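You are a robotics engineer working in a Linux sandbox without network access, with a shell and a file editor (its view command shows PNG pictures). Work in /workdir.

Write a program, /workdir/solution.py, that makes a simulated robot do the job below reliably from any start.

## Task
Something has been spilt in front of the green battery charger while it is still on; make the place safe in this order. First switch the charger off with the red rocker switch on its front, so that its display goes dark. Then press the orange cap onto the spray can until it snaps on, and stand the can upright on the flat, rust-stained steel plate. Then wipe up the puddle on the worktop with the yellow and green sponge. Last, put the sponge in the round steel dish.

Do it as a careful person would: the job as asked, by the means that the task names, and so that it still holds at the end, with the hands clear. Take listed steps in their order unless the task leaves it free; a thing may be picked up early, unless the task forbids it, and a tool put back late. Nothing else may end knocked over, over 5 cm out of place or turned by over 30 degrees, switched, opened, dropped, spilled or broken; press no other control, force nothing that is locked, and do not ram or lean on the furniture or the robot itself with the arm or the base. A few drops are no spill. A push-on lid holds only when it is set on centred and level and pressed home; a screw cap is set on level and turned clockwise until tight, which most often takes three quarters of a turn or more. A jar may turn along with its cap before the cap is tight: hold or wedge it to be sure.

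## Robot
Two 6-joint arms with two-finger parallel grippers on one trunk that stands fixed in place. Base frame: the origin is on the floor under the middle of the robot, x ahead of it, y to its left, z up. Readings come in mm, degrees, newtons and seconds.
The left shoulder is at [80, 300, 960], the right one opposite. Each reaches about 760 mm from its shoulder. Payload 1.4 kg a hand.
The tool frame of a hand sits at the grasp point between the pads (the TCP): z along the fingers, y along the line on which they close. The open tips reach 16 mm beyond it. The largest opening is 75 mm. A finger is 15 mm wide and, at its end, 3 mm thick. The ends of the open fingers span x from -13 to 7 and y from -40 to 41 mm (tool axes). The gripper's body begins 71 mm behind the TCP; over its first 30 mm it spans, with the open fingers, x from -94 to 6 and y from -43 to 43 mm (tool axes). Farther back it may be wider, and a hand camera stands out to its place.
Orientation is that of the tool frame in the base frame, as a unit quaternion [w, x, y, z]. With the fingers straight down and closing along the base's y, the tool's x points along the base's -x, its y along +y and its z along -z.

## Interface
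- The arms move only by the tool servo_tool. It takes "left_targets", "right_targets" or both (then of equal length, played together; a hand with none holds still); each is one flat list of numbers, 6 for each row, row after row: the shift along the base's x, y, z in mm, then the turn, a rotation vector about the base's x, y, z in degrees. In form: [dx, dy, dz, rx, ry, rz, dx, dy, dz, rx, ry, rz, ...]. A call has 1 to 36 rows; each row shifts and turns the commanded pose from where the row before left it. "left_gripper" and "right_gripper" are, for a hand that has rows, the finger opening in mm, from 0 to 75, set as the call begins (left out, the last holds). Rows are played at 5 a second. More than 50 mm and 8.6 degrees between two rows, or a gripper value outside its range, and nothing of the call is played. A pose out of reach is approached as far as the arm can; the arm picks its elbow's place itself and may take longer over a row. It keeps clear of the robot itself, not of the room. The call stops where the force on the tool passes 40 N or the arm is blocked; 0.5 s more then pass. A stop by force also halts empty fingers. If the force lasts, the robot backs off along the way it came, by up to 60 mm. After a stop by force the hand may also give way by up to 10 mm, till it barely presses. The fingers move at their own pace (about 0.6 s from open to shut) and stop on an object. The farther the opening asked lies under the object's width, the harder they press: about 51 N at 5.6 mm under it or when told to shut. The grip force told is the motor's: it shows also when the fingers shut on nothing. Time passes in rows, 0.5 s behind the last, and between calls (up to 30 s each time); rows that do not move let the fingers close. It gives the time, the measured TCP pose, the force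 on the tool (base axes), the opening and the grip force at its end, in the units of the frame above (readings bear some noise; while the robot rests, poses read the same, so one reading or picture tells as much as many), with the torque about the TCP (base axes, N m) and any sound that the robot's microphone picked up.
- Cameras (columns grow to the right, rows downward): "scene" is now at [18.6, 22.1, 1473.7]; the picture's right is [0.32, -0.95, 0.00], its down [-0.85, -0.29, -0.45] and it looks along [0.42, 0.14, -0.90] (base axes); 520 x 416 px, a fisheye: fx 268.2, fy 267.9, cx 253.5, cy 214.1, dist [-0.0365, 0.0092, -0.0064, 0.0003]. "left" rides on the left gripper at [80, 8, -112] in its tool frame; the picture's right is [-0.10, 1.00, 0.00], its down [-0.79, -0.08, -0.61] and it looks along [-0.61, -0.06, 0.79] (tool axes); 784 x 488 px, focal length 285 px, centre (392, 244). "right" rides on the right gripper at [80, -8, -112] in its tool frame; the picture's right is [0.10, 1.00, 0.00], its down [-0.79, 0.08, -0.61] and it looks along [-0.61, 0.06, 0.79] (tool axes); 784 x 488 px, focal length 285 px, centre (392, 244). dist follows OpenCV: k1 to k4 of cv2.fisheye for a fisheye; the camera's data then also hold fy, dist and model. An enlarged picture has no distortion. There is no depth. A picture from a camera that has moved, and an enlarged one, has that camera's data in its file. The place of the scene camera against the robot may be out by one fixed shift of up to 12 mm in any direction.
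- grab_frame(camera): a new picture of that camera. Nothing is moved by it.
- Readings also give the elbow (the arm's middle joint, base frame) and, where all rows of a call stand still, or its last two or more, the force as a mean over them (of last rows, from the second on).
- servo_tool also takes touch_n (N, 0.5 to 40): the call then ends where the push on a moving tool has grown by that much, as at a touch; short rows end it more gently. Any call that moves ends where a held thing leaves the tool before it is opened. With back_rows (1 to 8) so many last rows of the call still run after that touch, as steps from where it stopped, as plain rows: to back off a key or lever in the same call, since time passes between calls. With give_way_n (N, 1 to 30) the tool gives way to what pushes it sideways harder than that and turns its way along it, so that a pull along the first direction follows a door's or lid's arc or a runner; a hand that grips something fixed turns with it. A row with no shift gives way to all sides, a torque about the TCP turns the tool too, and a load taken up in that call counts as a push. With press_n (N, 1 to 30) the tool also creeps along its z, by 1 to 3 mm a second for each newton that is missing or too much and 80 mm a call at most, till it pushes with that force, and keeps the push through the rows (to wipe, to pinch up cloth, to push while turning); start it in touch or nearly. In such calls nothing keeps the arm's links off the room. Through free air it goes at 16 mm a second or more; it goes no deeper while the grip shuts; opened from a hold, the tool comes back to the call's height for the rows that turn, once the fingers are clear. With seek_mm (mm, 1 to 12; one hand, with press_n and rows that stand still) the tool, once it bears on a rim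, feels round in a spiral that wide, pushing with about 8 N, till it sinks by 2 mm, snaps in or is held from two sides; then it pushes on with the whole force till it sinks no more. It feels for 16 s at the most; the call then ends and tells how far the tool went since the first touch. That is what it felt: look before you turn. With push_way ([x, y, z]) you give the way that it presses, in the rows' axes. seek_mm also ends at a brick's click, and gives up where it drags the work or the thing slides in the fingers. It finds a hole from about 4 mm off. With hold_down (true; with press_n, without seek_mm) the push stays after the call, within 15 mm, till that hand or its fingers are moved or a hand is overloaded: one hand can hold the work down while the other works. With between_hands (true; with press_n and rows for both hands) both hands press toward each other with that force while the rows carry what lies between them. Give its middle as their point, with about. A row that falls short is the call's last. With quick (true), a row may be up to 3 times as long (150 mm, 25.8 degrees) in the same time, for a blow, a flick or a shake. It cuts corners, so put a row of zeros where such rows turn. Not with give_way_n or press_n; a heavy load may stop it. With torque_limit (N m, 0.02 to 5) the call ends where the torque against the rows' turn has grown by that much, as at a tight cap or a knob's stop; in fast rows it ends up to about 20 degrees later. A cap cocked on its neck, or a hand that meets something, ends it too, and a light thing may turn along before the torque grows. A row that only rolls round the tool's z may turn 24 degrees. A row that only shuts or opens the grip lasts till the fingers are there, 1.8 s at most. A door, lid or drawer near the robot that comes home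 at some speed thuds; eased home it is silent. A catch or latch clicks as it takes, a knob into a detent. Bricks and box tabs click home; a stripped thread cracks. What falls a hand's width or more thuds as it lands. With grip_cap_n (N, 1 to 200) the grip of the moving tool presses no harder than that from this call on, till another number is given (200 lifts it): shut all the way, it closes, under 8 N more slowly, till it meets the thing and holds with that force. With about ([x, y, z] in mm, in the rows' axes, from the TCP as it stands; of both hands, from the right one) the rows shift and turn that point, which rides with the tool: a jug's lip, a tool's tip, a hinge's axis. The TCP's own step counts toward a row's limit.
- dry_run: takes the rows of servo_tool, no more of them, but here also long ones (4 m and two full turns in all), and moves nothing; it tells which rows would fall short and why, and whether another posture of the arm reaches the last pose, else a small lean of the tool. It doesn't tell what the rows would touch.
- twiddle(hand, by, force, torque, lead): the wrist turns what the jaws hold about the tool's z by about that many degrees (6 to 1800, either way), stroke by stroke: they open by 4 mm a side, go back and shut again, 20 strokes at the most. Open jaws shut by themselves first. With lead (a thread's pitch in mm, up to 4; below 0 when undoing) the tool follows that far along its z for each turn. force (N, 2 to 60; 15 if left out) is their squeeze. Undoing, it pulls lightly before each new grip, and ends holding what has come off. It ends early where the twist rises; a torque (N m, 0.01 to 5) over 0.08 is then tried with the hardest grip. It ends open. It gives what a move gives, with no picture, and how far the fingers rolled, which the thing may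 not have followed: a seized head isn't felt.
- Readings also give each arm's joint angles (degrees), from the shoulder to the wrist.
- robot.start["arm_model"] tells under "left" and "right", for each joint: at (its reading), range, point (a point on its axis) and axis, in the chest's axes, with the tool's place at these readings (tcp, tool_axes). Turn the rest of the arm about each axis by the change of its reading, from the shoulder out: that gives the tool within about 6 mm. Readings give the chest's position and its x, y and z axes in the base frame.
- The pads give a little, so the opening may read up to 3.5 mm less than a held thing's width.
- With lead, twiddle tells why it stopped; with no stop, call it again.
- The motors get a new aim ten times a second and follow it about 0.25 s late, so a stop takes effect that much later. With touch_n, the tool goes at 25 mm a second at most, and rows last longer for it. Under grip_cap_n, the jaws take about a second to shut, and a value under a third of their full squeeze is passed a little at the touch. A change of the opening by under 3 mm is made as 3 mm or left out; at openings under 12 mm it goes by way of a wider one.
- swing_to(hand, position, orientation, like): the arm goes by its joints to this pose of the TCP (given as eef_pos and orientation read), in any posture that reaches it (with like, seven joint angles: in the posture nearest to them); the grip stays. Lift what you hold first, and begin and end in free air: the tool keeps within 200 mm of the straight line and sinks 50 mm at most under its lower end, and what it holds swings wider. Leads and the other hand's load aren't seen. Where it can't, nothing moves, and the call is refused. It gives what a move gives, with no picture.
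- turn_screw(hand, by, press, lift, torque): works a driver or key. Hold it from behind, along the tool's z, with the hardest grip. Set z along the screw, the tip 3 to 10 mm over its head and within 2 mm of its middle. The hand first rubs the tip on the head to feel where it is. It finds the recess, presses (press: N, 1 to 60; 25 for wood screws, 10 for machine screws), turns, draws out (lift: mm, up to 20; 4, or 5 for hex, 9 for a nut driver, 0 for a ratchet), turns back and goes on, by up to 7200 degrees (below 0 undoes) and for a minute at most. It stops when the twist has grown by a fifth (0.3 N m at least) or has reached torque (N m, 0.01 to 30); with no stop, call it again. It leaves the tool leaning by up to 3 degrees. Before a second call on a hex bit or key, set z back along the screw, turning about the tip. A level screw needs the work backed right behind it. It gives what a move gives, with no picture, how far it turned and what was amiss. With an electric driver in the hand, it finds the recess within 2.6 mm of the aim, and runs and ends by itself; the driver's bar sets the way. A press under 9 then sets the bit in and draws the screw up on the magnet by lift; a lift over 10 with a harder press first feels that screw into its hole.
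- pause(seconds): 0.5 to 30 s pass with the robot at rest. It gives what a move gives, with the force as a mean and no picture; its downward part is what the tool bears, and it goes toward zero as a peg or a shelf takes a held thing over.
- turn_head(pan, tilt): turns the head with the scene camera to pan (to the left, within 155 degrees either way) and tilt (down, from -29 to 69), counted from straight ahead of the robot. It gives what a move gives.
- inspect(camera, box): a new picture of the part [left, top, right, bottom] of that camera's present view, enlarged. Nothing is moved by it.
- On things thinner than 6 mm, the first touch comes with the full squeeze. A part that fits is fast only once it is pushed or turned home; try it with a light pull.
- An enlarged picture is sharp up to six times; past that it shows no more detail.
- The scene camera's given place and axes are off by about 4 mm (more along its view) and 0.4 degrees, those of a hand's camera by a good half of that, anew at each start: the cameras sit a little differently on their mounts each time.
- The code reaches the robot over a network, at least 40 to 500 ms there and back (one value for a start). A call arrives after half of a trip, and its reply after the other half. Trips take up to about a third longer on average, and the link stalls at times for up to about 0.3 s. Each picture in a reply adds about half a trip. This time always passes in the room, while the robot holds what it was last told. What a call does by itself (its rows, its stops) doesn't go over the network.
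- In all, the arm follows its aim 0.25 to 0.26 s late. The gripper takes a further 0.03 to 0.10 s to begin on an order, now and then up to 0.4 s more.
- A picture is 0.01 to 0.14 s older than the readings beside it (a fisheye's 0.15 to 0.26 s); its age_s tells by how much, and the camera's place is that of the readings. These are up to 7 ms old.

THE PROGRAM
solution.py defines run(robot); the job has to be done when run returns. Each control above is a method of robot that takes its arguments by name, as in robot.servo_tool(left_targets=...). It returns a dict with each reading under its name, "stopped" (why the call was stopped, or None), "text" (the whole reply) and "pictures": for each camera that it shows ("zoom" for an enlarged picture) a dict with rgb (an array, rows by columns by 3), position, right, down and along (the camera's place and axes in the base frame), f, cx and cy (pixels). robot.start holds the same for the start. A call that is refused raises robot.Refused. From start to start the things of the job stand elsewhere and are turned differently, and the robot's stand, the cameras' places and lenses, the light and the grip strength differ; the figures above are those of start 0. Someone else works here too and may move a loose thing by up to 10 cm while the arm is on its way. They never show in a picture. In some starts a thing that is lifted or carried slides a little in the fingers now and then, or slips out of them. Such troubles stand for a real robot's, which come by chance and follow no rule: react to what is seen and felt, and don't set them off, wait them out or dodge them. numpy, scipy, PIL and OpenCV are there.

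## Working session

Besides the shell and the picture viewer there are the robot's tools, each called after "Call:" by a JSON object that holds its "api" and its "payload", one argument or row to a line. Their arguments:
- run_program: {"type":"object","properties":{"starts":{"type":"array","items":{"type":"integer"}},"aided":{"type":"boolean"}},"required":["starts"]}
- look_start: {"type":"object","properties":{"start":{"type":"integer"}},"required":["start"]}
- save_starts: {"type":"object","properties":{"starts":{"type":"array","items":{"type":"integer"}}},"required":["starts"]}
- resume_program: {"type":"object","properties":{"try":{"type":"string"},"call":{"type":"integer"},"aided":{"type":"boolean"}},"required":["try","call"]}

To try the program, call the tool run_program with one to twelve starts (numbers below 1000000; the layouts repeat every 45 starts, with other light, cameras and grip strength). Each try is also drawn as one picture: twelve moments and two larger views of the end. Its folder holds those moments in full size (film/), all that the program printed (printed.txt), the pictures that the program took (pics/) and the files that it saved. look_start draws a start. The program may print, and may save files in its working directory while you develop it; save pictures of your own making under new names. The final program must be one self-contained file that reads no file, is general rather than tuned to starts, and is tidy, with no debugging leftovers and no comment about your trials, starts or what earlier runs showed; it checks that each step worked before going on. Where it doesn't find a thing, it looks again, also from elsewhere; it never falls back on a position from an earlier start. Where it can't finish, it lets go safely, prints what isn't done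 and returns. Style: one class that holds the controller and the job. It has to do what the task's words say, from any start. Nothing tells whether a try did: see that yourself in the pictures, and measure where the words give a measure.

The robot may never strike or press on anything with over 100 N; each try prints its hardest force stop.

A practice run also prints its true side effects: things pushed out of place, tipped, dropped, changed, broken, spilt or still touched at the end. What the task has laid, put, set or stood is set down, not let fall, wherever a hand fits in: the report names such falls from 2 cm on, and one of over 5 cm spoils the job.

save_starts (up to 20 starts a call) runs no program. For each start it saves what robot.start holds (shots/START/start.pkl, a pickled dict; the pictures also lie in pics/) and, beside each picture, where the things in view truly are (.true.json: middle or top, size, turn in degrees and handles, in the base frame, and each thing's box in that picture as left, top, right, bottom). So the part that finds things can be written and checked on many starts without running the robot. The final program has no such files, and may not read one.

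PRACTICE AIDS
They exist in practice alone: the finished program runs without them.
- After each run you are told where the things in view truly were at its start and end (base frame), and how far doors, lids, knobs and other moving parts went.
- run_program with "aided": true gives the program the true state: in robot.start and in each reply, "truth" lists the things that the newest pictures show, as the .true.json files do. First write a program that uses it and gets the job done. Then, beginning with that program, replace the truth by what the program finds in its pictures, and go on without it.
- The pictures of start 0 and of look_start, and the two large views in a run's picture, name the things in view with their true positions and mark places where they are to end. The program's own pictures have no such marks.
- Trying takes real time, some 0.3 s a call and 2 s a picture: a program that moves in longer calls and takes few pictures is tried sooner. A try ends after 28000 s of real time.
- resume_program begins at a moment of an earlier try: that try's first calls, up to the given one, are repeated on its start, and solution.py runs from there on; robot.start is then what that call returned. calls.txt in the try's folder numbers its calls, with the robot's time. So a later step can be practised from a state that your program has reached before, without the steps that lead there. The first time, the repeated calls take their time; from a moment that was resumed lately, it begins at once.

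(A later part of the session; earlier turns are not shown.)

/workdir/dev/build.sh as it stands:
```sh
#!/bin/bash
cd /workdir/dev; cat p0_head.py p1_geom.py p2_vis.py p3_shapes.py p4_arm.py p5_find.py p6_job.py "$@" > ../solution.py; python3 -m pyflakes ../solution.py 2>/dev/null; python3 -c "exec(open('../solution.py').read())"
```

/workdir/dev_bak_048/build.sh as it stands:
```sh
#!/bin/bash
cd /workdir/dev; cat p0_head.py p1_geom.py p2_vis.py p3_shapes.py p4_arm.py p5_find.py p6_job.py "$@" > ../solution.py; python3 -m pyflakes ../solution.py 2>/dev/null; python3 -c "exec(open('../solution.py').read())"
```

```bash
cd /workdir && sed -n 431,850p dev/p6_job.py
```

```text
        touching = spot - 16 * axes[:, 2]
        self.grip(hand, 0)
        self.travel(hand, touching - 120 * axes[:, 2], axes)
        self.sight(hand, "rocker", 36)
        for dip, force in ((14, 8), (20, 10), (10, 11)):
            way = front @ turn([0, dip, 0])[:, 0]
            self.settle(hand, touching - 60 * axes[:, 2], axes, axes[:, 2], 4)
            self.sight(hand, "rocker", 12)
            self.settle(hand, touching - 10 * way, axes, way)
            self.press(hand, way, 14, force)
            self.move(hand, touching - 20 * way, axes)
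            self.clicked = "click" in self.heard
            if self.clicked:
                break
        self.move(hand, touching - 100 * axes[:, 2], axes)

    def display_lit(self, hand):
        """Whether the display glows, seen from far to the left; if the can hides it even so, the click has to tell."""
        self.travel(hand, *self.eased(hand, np.array([290.0, 570.0, 1100.0]), tool_axes(-15, 66)))
        self.grip(hand, 75)
        place, axes = self.things["charger"]
        pic = self.look(hand, place + BALLS["charger"][0] * UP, 250)
        seen = self.measure(pic, "charger", place, axes, 100, 0.3)
        free = in_sight(pic["position"], place + DIGITS @ axes.T, self.obstacles("charger"), 8)
        if free.mean() < 0.2:
            return not self.clicked
        return coverage(pic, "glow", seen[0] + DIGITS[free] @ seen[1].T) > 0.04

    def switch_off(self, hand="left"):
        self.survey("charger", "can", "cap")
        if not self.clicked:
            self.press_rocker(hand)
        if self.display_lit(hand):
            self.clicked = False
            raise RuntimeError("the display is still lit")
        self.park(hand)

    # ------------------------------------------------------------ the can

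    def take_cap(self, hand):
        """Takes the cap from the side, leaning so that the hand can also bring it over the can."""
        cap, can = self.things["cap"][0], self.things["can"][0]
        choices = grid(np.arange(-40, 61, 5), np.arange(44, 70, 2))
        axes = np.array([tool_axes(*choice) for choice in choices])
        hold, ahead = cap + CAP_GRIP * UP, unit(axes[..., 2] * [1, 1, 0])
        spheres = hand_spheres(hand, 75)
        gap = np.min([clearance(hand, hold - back * ahead, axes, spheres, self.obstacles("cap", "worktop"))
                      for back in (0, 25, 50)], 0)
        ground = np.min([clearance(hand, hold - back * ahead, axes, spheres, self.obstacles(*self.things))
                         for back in (0, 50)], 0)
        over_can = np.array([tool_axes(self.radial(hand, can), lean) for lean in choices[:, 1]])
        room = self.room(hand, hold, axes), self.room(hand, can + (CAN_HEIGHT + 12 + CAP_GRIP) * UP, over_can)
        askew = np.abs(choices[:, 0] - self.radial(hand, cap))
        score = np.min([gap, 2 * ground, *room], 0).clip(None, 25) - 0.01 * askew
        best = np.argmax(score)
        if score[best] < 2:
            raise RuntimeError("there is no free way to the cap")
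        axes, ahead = axes[best], ahead[best]
        self.grip(hand, 75)
        self.travel(hand, *self.eased(hand, hold - 90 * ahead + 35 * UP, axes))
        self.sight(hand, "cap", 36)
        self.settle(hand, *self.eased(hand, hold - 48 * ahead + 6 * UP, axes), ahead, 4)
        self.sight(hand, "cap", 12)
        self.settle(hand, hold, axes, ahead, step=10)
        self.sight(hand, "cap", 8)
        if np.linalg.norm(hold - self.pose(hand)[0]) > 2:
            self.settle(hand, hold, axes, ahead)
        self.take_up(hand, "cap", 0)
        self.move(hand, hold + 25 * UP, step=10)
        self.check_held(hand)

    def align_cap(self, hand, span):
        """Measures the held cap and the can from the same place."""
        self.check_held(hand)
        can = self.things["can"]
        pic = self.look(hand, can[0] + 125 * UP, 95 + span)
        self.register(hand, "can", self.measure(pic, "can", *can, span, 0.7))

    def view_of_can(self, hand):
        """A pose short of the can from which its band shows between the held cap and the picture's edge."""
        can = self.things["can"][0]
        out = level(self.radial(hand, can))
        foot = can + CAN_HEIGHT * UP - 95 * out
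        place, axes = self.pose_for_held(hand, foot, self.turn_outward(hand, can))
        view = carried(self.mount(hand), axes, place)
        way = rays(view, [view["cx"], 0]) + 1.5 * unit(foot - CAP_RADIUS * out - view["position"])
        band = can + BAND_TOP * UP - CAN_RADIUS * out - view["position"]
        return place + max(band[2] - way[2] * (band @ out) / (way @ out), -15) * UP, axes

    def snap_cap(self, hand):
        """Sets the held cap on the can, centred and level, and presses it until it snaps."""
        can = self.things["can"][0]
        self.travel(hand, *self.view_of_can(hand), 20)
        self.align_cap(hand, 36)
        self.settle(hand, *self.view_of_can(hand), np.zeros(3), 5)
        self.align_cap(hand, 20)
        self.place_held(hand, can + (CAN_HEIGHT + 8) * UP - 45 * level(self.radial(hand, can)), 5)
        for force in (20, 22, 23, 24):
            self.place_held(hand, can + (CAN_HEIGHT + 8) * UP, 2.5)
            self.move(hand, *self.pose_for_held(hand, can + (CAP_SEAT + 16) * UP), 6)
            self.align_cap(hand, 12)
            if apart(self.held_pose(hand)[0], can) < 8:
                self.place_held(hand, can + (CAP_SEAT + 9) * UP, 1.6)
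                self.press(hand, -UP, 7, force)
                self.snapped = "snap" in self.heard
                if self.snapped:
                    break
            self.move(hand, self.pose(hand)[0] + 20 * UP, step=10)
        else:
            raise RuntimeError("the cap does not snap on")
        self.release(hand)

    def cap_can(self, hand="left"):
        if not self.load[hand] and not self.snapped:
            self.survey("can", "cap")
            self.take_cap(hand)
        elif not self.snapped:
            self.survey("can")
        if not self.snapped:
            self.snap_cap(hand)
            self.park(hand)
        self.survey("capped can")

    def take_can(self, hand):
        """Takes the capped can round its body, leaning so that the hand can also bring it over the plate."""
        can, plate = self.things["capped can"][0], self.things["plate"][0] + PLATE_SIZE[2] * UP
        choices = grid(np.arange(-30, 41, 5), np.arange(56, 71, 2))
        axes = np.array([tool_axes(*choice) for choice in choices])
        hold, ahead = can + CAN_GRIP * UP, unit(axes[..., 2] * [1, 1, 0])
        gap = np.min([clearance(hand, hold - back * ahead, axes, hand_spheres(hand, 75), self.obstacles("capped can"))
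                      for back in (0, 50)], 0)
        onward = np.array([tool_axes(self.radial(hand, plate), lean) for lean in choices[:, 1]])
        room = np.minimum(self.room(hand, hold + 50 * UP, axes), self.room(hand, plate + (CAN_GRIP + 50) * UP, onward))
        score = np.minimum(gap, room).clip(None, 25) - 0.02 * np.abs(choices - [self.radial(hand, can), 56]) @ [1, 5]
        best = np.argmax(score)
        if score[best] < 2:
            raise RuntimeError("there is no free way to the can")
        axes, ahead = axes[best], ahead[best]
        self.grip(hand, 75)
        self.travel(hand, hold - 100 * ahead, axes)
        self.sight(hand, "capped can", 36)
        self.settle(hand, hold - 52 * ahead, axes, ahead, 3)
        self.sight(hand, "capped can", 10)
        self.settle(hand, hold, axes, ahead, 2.2, 10)
        self.take_up(hand, "capped can", 0)
        place = self.pose(hand)[0]
        self.follow(hand, [(place, axes, share * CAN_WEIGHT * UP) for share in (0.5, 1)])
        self.settle(hand, place + CAN_LIFT * UP, axes, np.zeros(3), 5, 6)

    def carry_can(self, hand, foot):
        """Brings the can's foot to a place in short stages, minding after each how it hangs in the fingers."""
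        for _ in range(30):
            self.check_held(hand)
            here = self.held_pose(hand)[0]
            way = (foot - here) * [1, 1, 0]
            beside = min(distance_to(obstacle, np.r_[here[:2], WORKTOP]) for obstacle in self.obstacles("worktop"))
            if self.pose(hand)[0][2] - here[2] > CAN_GRIP + self.slide_limit and beside > CAN_RADIUS + 8:
                self.slide_limit += 10
                self.press(hand, -UP, max(here[2] - WORKTOP, 1), 2.5)
                self.release(hand)
                raise RuntimeError("the can has slid down in the fingers")
            if abs(foot[2] - here[2]) > 8:
                goal = here + (foot[2] - here[2]) * UP
            elif np.linalg.norm(way) > 5:
                goal = foot - way * max(1 - 28 / np.linalg.norm(way), 0)
            else:
                return
            yaw = np.clip(self.turn_outward(hand, goal), -8, 8)
            self.settle(hand, *self.pose_for_held(hand, goal, yaw), np.zeros(3), 5, 12)
        raise RuntimeError("the can does not get over the plate")

    def stand_can(self, hand="left"):
        if self.load[hand]:
            self.survey("plate")
        else:
            self.survey("capped can", "plate")
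            self.take_can(hand)
        top = self.things["plate"][0] + PLATE_SIZE[2] * UP
        if apart(self.pose(hand)[0], top) > 260:
            self.travel(hand, *self.pose_for_held(hand, top + CAN_LIFT * UP, self.turn_outward(hand, top)))
        for _ in range(2):
            self.recheck(self.things["plate"][0])
            self.carry_can(hand, self.things["plate"][0] + CAN_LIFT * UP)
        self.set_down(hand, self.things["plate"][0] + PLATE_SIZE[2] * UP)
        self.park(hand)
        self.survey("capped can", "plate")
        if apart(self.raised("capped can", PLATE_SIZE[2]), self.things["plate"][0]) > 30:
            raise RuntimeError("the can is not on the plate")

    # ------------------------------------------------------------ the sponge

    def sponge_grasps(self, hand, sponge, choices):
        """Tool poses across a sponge's width, for rows of yaw, lean, side tilt and two offsets, and their merit."""
        place, angle = sponge[0], heading(sponge[1][:, 0])
        yaw, lean, tilt, along, across = choices.T
        frames = (turn(np.outer(yaw + angle, UP)) @ turn(np.outer(tilt, [1, 0, 0]))
                  @ turn(np.outer(-lean, [0, 1, 0])) @ tool_axes(0, 0))
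        spheres, obstacles = hand_spheres(hand, 75), self.obstacles("sponge", "worktop")
        lowest = np.min((spheres[:, :3] @ frames.swapaxes(1, 2))[..., 2] - spheres[:, 3], 1)
        height = np.maximum(9 - lowest, SPONGE_GRIP)
        places = place + np.c_[along, across, height] @ turn([0, 0, angle]).T
        merit = np.min([clearance(hand, places, frames, spheres, obstacles), self.room(hand, places, frames),
                        self.room(hand, places + 45 * UP, frames) + 8], 0).clip(None, 25)
        body = solids_of("sponge", place, angle)
        tight = np.maximum(5.5 - clearance(hand, places, frames, spheres, body), 0)
        shallow = np.maximum(np.abs(along) + 25 * np.abs(np.sin(np.radians(yaw))) - 40, 0)
        flaws = np.c_[tilt, wrap(yaw, 180), along, across, tight, shallow, height - SPONGE_GRIP]
        return places, frames, merit - np.abs(flaws) @ [0.2, 0.15, 0.15, 0.1, 2.5, 3, 2]

    def working_grasp(self, hand, sponge):
        """The best grasp with which the sponge, kept flat, can also be brought past the puddle and into the dish."""
        choices = grid([-3, 0, 3, 177, 180, 183], np.arange(40, 57, 2), [0], [-14, 0, 14], [0])
        places, frames, merit = self.sponge_grasps(hand, sponge, choices)
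        puddle = self.puddle.mean(0)
        for foot in (self.things["dish"][0] + (DISH_HEIGHT + 12) * UP, puddle + 45 * level(self.radial(hand, puddle))):
            onward = turn(np.outer(self.radial(hand, foot) - np.array([heading(f[:, 2]) for f in frames]), UP))
            there = foot + (onward @ (places - sponge[0])[..., None])[..., 0]
            merit = np.minimum(merit, self.room(hand, there, onward @ frames))
        return choices[np.argmax(merit)], merit.max()

    def plan_turn(self, hand):
        """A grasp, a place and a turn with which the sponge can be laid so that the hand can work with it."""
        sponge = self.things["sponge"]
        choices = grid(np.add.outer([0, 180], np.arange(-32, 33, 8)).ravel(), np.arange(-24, 55, 6),
                       [-6, 0, 6], [-32, -18, 0, 18, 32], [0])
        for spread in (1, 1, 0.7, 0.5, 0.3, 0):
            choices = choices[np.argsort(-self.sponge_grasps(hand, sponge, choices)[2])[:60]]
            if spread:
                choices = np.vstack([choices, *(choices + spread * self.dice.normal(0, [4, 4, 3, 5, 3], (12, 60, 5)))])
        merit, plans = self.sponge_grasps(hand, sponge, choices)[2], []
        for spot in self.free_spots(sponge[0], 62, "sponge")[:60:4]:
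            for yaw in range(-90, 91, 15):
                laid = spot, turn([0, 0, yaw]) @ sponge[1]
                both = np.minimum(merit, self.sponge_grasps(hand, laid, choices)[2] + 3)
                effort = 0.03 * (apart(spot, sponge[0]) + abs(yaw))
                worth = both.max() + min(self.working_grasp(hand, laid)[1], 20) - effort
                plans.append((worth, both.max(), choices[np.argmax(both)], spot, yaw))
        if not plans or max(plans, key=lambda plan: plan[0])[1] < -20:
            raise RuntimeError("there is no free way to the sponge")
        return max(plans, key=lambda plan: plan[0])[2:]

    def grasp_sponge(self, hand, choice, opening):
        def grasp():
            return [part[0] for part in self.sponge_grasps(hand, self.things["sponge"], choice[None])[:2]]

        place, axes = grasp()
        self.grip(hand, 75)
        self.travel(hand, *self.eased(hand, place - 35 * axes[:, 2] + 48 * UP, axes))
        self.sight(hand, "sponge", 36)
        for within in (4, 1.8):
            place, axes = grasp()
            self.settle(hand, place + 28 * UP, axes, -UP, within)
            self.sight(hand, "sponge", 10)
        place, axes = grasp()
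        self.move(hand, place, axes, 6)
        high = self.pose(hand)[0][2] - place[2]
        if high > 3:
            self.move(hand, place - min(high, 7) * UP, axes, 6)
        if self.pose(hand)[0][2] - place[2] > 6:
            raise RuntimeError("the fingers do not get round the sponge")
        self.take_up(hand, "sponge", opening)
        self.move(hand, self.pose(hand)[0] + 20 * UP, step=10)
        if not self.gripping(hand):
            self.move(hand, place, step=10)
            self.release(hand)
            raise RuntimeError("the fingers have no good hold of the sponge")

    def take_sponge(self, hand):
        """Takes the sponge to work with it, after laying it better if the hand cannot take it so as it lies."""
        choice, merit = self.working_grasp(hand, self.things["sponge"])
        if merit < 10:
            choice, spot, yaw = self.plan_turn(hand)
            self.grasp_sponge(hand, choice, 44)
            self.place_held(hand, spot + 15 * UP, 4, yaw)
            self.set_down(hand, spot)
            self.park(hand)
            self.survey("sponge", "dish")
            choice, merit = self.working_grasp(hand, self.things["sponge"])
            if merit < 5:
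                raise RuntimeError("the sponge lies badly for the hand")
        self.grasp_sponge(hand, choice, 33)
        self.move(hand, self.pose(hand)[0] + 30 * UP, step=15)

    def hold_sponge_aside(self, hand):
        """Holds the sponge where the arm hides neither the dish nor the puddle, and finds the things anew."""
        if not self.load[hand]:
            self.survey("sponge", "dish")
            self.take_sponge(hand)
        beside = np.maximum(self.things["dish"][0] + [-60, 130 * SIDE[hand], 90], [self.edge + 60, -620, 0])
        self.travel(hand, *self.pose_for_held(hand, beside, self.turn_outward(hand, beside)), 20)
        self.check_held(hand)
        self.survey("dish")

    def wet_patches(self, near, radius):
        """The wet patches of the worktop round a point, the largest first."""
        patches = wet_points(self.look("scene", near, radius), self.obstacles("worktop"))
        return [patch for patch in patches if 15 < patch.mean(0)[0] - self.edge < 260]

    def find_puddle(self):
        for pan, tilt in HEAD_POSES:
            self.turn_head(pan, tilt)
            patches = self.wet_patches(np.array([self.edge + 130, 0, WORKTOP]), 260)
            if patches and len(patches[0]) > 150:
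                return np.vstack([patch for patch in patches if apart(patch.mean(0), patches[0].mean(0)) < 100])
        raise RuntimeError("the puddle is not to be seen")

    def scrub(self, hand, wet):
        """Rubs the sponge to and fro over some points, lane by lane, with a light push."""
        middle = (wet.min(0) + wet.max(0)) / 2
        out, push = level(self.radial(hand, middle)), 4.0
        side = np.cross(UP, out)
        lane, stroke = np.abs((wet - middle) @ np.c_[out, side]).max(0) + [-15, 40]
        place, axes = self.pose_for_held(hand, middle, self.turn_outward(hand, middle))
        spheres, obstacles, stations = self.spheres(hand), self.obstacles("worktop"), []
        for offset in np.linspace(-max(lane, 12), max(lane, 12), max(int(lane / 20) + 2, 3)):
            line = place + offset * out + np.outer(np.arange(-stroke, stroke + 5, 10), side)
            frames = np.array([axes] * len(line))
            line = line[(clearance(hand, line, frames, spheres, obstacles) > 8) & (self.room(hand, line, frames) > 8)]
            stations += [*line, *line[-2::-1]]
        if len(stations) < 3:
            raise RuntimeError("there is no room to wipe")
        self.travel(hand, stations[0] + (DISH_HEIGHT + 12) * UP, axes, 20)
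        self.settle(hand, stations[0] + 20 * UP, axes, -UP, 6)
        self.check_held(hand)
        drags = 0.6 * push * uniform_filter1d(unit(np.diff(stations, axis=0, prepend=stations[:1])), 3, axis=0)
        path = [(stations[0] + rise * UP, axes, np.zeros(3)) for rise in (15, 10, 5, 0)]
        path += [(stations[0], axes, -share * push * UP) for share in (0.33, 0.66)]
        path += [(station, axes, drag - push * UP) for station, drag in zip(stations, drags)]
        path += [(stations[-1], axes, share * path[-1][2]) for share in (0.66, 0.33, 0)]
        self.follow(hand, path + [(stations[-1] + rise * UP, axes, np.zeros(3)) for rise in (10, 20, 30)])
        self.check_held(hand)

    def wipe(self, hand="right"):
        if self.puddle is None:
            self.survey("sponge", "dish")
            self.puddle = self.find_puddle()
        wet, middle = [self.puddle], self.puddle.mean(0)
        self.hold_sponge_aside(hand)
        for _ in range(3):
            self.scrub(hand, np.vstack(wet))
            self.hold_sponge_aside(hand)
            wet = [patch for patch in self.wet_patches(middle, 130) if apart(patch.mean(0), middle) < 100]
            if not wet:
                return
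        raise RuntimeError("the worktop is still wet")

    def stow_sponge(self, hand="right"):
        self.hold_sponge_aside(hand)
        dish = self.things["dish"][0]
        self.travel(hand, *self.pose_for_held(hand, dish + (DISH_HEIGHT + 16) * UP, self.turn_outward(hand, dish)), 20)
        self.check_held(hand)
        self.set_down(hand, dish + DISH_FLOOR * UP)
        self.park(hand)
        self.survey("sponge", "dish")
        if apart(self.raised("sponge", DISH_FLOOR), self.things["dish"][0]) > 25:
            raise RuntimeError("the sponge is not in the dish")

    # ------------------------------------------------------------ the whole job

    def regroup(self):
        """After a mishap: notes what the hands still hold and takes them out of the way."""
        for hand in SIDE:
            if self.load[hand] and not self.gripping(hand):
                self.load[hand] = None
            if not self.load[hand]:
                self.force[hand] = np.zeros(3)
                self.grip(hand, 75)
            self.park(hand)
            if not self.load[hand]:
                self.shift[hand], self.skew[hand] = np.zeros(3), np.eye(3)

    def let_go(self):
        """Sets down what the hands hold on a free part of the worktop."""
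        for hand in SIDE:
            if self.load[hand]:
                self.survey()
                spots = self.free_spots(np.array([self.edge + 90, 100 * SIDE[hand], WORKTOP]), 55)
                if not len(spots):
                    raise RuntimeError(f"there is no room for the {self.load[hand]}")
                poses = [self.pose_for_held(hand, spot, self.turn_outward(hand, spot)) for spot in spots]
                places, frames = (np.array(part) for part in zip(*poses))
                gaps = [clearance(hand, places - back * unit(frames[..., 2] * [1, 1, 0]), frames,
                                  hand_spheres(hand, 75), self.obstacles("worktop")) for back in (0, 50, 100)]
                best = np.argmax(np.min([*gaps, 2 * self.room(hand, places, frames)], 0).clip(None, 40))
                self.travel(hand, places[best] + 25 * UP, frames[best])
                self.set_down(hand, spots[best])
                self.park(hand)

    def attempt(self, action):
        """Runs an action and tells whether it went through."""
        try:
            action()
        except (RuntimeError, LookupError, ValueError, self.robot.Refused) as trouble:
            print(f"Trouble: {trouble}.")
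            return False
        return True

    def run(self):
        steps = {"switch the charger off": self.switch_off, "press the cap onto the can": self.cap_can,
                 "stand the can on the plate": self.stand_can, "wipe up the puddle": self.wipe,
                 "put the sponge in the dish": self.stow_sponge}
        self.attempt(self.unfold)
        for words, step in list(steps.items()):
            for _ in range(5):
                if self.attempt(step):
                    del steps[words]
                    break
                self.attempt(self.regroup)
            else:
                self.attempt(self.let_go)
                print("Not done: " + "; ".join(steps) + ".")
                return
        print("The job is done.")


def run(robot):
    Job(robot).run()
```

```bash
cd /workdir && dev/build.sh dbg.py && wc -l solution.py && cat dev/dbg.py && cat dev/sum.py
```

```text
1546 solution.py

import pickle, time, traceback, sys
np.set_printoptions(precision=1, suppress=True, linewidth=200)
_fit = fit
LOG = []
FITS = []
def fit(pic, outline, place, axes, shifts, slack):
    out = _fit(pic, outline, place, axes, shifts, slack)
    FITS.append((outline, place, axes, out))
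    return out
def say(*a):
    LOG.append(' '.join(' '.join(str(x) for x in a).split()).replace('[ ', '[').replace(' ]', ']'))
def bare(pic):
    return {k: v for k, v in pic.items() if k in ('rgb','position','right','down','along','f','cx','cy')}
def caller():
    names = [f.name for f in traceback.extract_stack() if f.name not in ('servo','follow','move','settle','caller','attempt','run','place_held','measure','check_held','<module>')]
    return '/'.join(names[-2:])
class Dbg(Job):
    count = 0
    def __init__(self, robot):
        super().__init__(robot)
        class Spy:
            def __getattr__(s, k): return getattr(robot, k)
            def servo_tool(s, **k):
                r = robot.servo_tool(**k)
                if r['stopped']: say('  STOP', r['stopped'][:70])
                if 'out of reach' in r['text']: say('  SHORT', [l for l in r['text'].split('\n') if 'out of reach' in l])
                return r
        self.robot = Spy()
    def servo(self, hand, rows, **o):
        w = step_between(self.aim[hand], rows[-1]); n = len(self.heard)
        try: super().servo(hand, rows, **o)
        finally:
            p, a = self.pose(hand)
            say(f"t{self.now['time']:.0f} {caller()} n{len(rows)} {w[:3]} > {p} op{self.opening(hand):.0f} g{self.now[hand+'_grip_force']:.0f}", self.heard[n:], *[l for l in self.now['text'].split('\n') if not l.startswith(('left', 'right', 'chest', 'time', 'head', 'heard', 'stop'))])
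    def measure(self, pic, name, place, axes, *a, **k):
        try:
            return super().measure(pic, name, place, axes, *a, **k)
        finally:
            ol, p0, a0, (p, ax, sh) = FITS[-1]
            im = pic['rgb'][..., ::-1].copy()
            for P, N, c in ol(pic, p, ax):
                for u in project(pic, P): cv2.circle(im, (int(u[0]*16), int(u[1]*16)), 14, (0, 255, 0), -1, cv2.LINE_AA, 4)
            Dbg.count += 1; tag = f'fit{Dbg.count:02d}_{name.replace(" ", "")}'
            cv2.imwrite(tag + '.jpg', im[::-1, ::-1])
            pickle.dump((bare(pic), name, place, axes, a, k), open(tag + '.pkl', 'wb'))
            h = 126 * ('can' in name)
            say(f'  {tag} {caller()} d {p+h*ax[:,2]-place-h*axes[:,2]} rot {turn_between(axes,ax)} share {sh:.2f}')
    def register(self, hand, *a, **k):
        super().register(hand, *a, **k)
        LOG[-1] += ' '.join(f' shift {self.shift[hand]} skew {turn_between(np.eye(3), self.skew[hand])}'.split(' ')).replace('  ', ' ')
    def settle(self, hand, place, axes, way, within=1.8, step=15.0):
        n = len(LOG)
        try: super().settle(hand, place, axes, way, within, step)
        finally:
            k = len(LOG) - n; LOG[-1] += ' '.join(f' SETTLE x{k} w{within} miss {step_between(self.pose(hand), (place, axes))} bias {self.bias[hand][:3]}'.split(' ')).replace('  ', ' ')
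    def look(self, camera, middle, radius):
        self.last = super().look(camera, middle, radius)
        if camera == 'scene':
            Dbg.count += 1; tag = f'sc{Dbg.count:02d}'
            pickle.dump(bare(self.last), open(tag + '.pkl', 'wb')); self.tag = tag
        return self.last
    def survey(self, *a, **k):
        try: return super().survey(*a, **k)
        finally: say('SURVEY', self.tag, self.edge, *[f'{n} {p[:2]} {heading(ax[:,0]):.0f};' for n, (p, ax) in self.things.items()])
    def check_held(self, hand):
        if self.load[hand] == 'sponge':
            place, axes = self.held_pose(hand); Dbg.count += 1
            pickle.dump((bare(self.look(hand, place, 130)), place, axes, self.things, caller()), open(f'held{Dbg.count}.pkl', 'wb'))
        return super().check_held(hand)
    def recheck(self, near, *out):
        old = dict(self.things); moved = super().recheck(near, *out); res = []
        for n, (p, a) in old.items():
            if n not in ('charger', 'rocker', *out) and apart(p, near) < 250:
                s = SPOTTERS[n](self.last); res.append(f'{n}: ' + (f'{apart(s[0], p):.0f}mm {s[2]:.2f};' if s else 'unseen;'))
        say('RECHECK', self.tag, caller(), *res, 'MOVED' if moved else '', *moved)
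        return moved
    def display_lit(self, hand):
        g = super().display_lit(hand); say('GLOW', g); return g
    def wet_patches(self, *a):
        w = super().wet_patches(*a); say('WET', self.tag, [len(p) for p in w] or None, *[p.mean(0)[:2] for p in w])
        return w
    def attempt(self, action):
        def wrapped():
            try: action()
            except Exception as e:
                say('TROUBLE', action.__name__, repr(e)); raise
        say('STEP', action.__name__)
        return super().attempt(wrapped)
def flush():
    open('log.txt', 'w').write('\n'.join(LOG) + '\n')
def run(robot):
    try: Dbg(robot).run()
    finally: flush()
import sys,glob,re,numpy as np
for d in sorted(glob.glob(f'runs/{sys.argv[1]}_start*'),key=lambda d:int(d.split('start')[1])):
    try: L=open(d+'/log.txt').read().split('\n')
    except OSError: print(d,'no log'); continue
    S=[(int(m[1]),float(m[2]),np.linalg.norm([float(x) for x in m[3].split()[:3]])) for l in L for m in [re.search(r'SETTLE x(\d+) w([\d.]+) miss \[([^\]]*)\]',l)] if m]
    low=[f"{l.split()[0]}:{m[1]}" for l in L for m in [re.search(r'share ([\d.]+)',l)] if m and float(m[1])<0.62 and 'charger' not in l]
    ev=[]
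    for l in L:
        if l.startswith('TROUBLE'): ev.append(l[8:].replace('RuntimeError','')[:110])
        if 'press_rocker/press' in l: ev.append('press')
        if l.endswith('click'): ev.append('click')
        if 'snap_cap/press' in l: ev.append('snap' if l.rstrip().endswith('snap') else 'NOSNAP')
        if l.startswith('WET'): ev.append('wet '+l.split()[2].strip('(,'))
        if 'thud' in l: ev.append('['+l[:30]+' thud]')
        if l.startswith(('STOP','SHORT')): ev.append(l[:5]+l[l.find('row'):][:80])
    print(d.split('start')[1],f'settles {len(S)} x{np.mean([s[0] for s in S]):.1f} unmet',[f'{s[2]:.1f}/{s[1]}' for s in S if s[2]>s[1]],low,'; '.join(ev))
```

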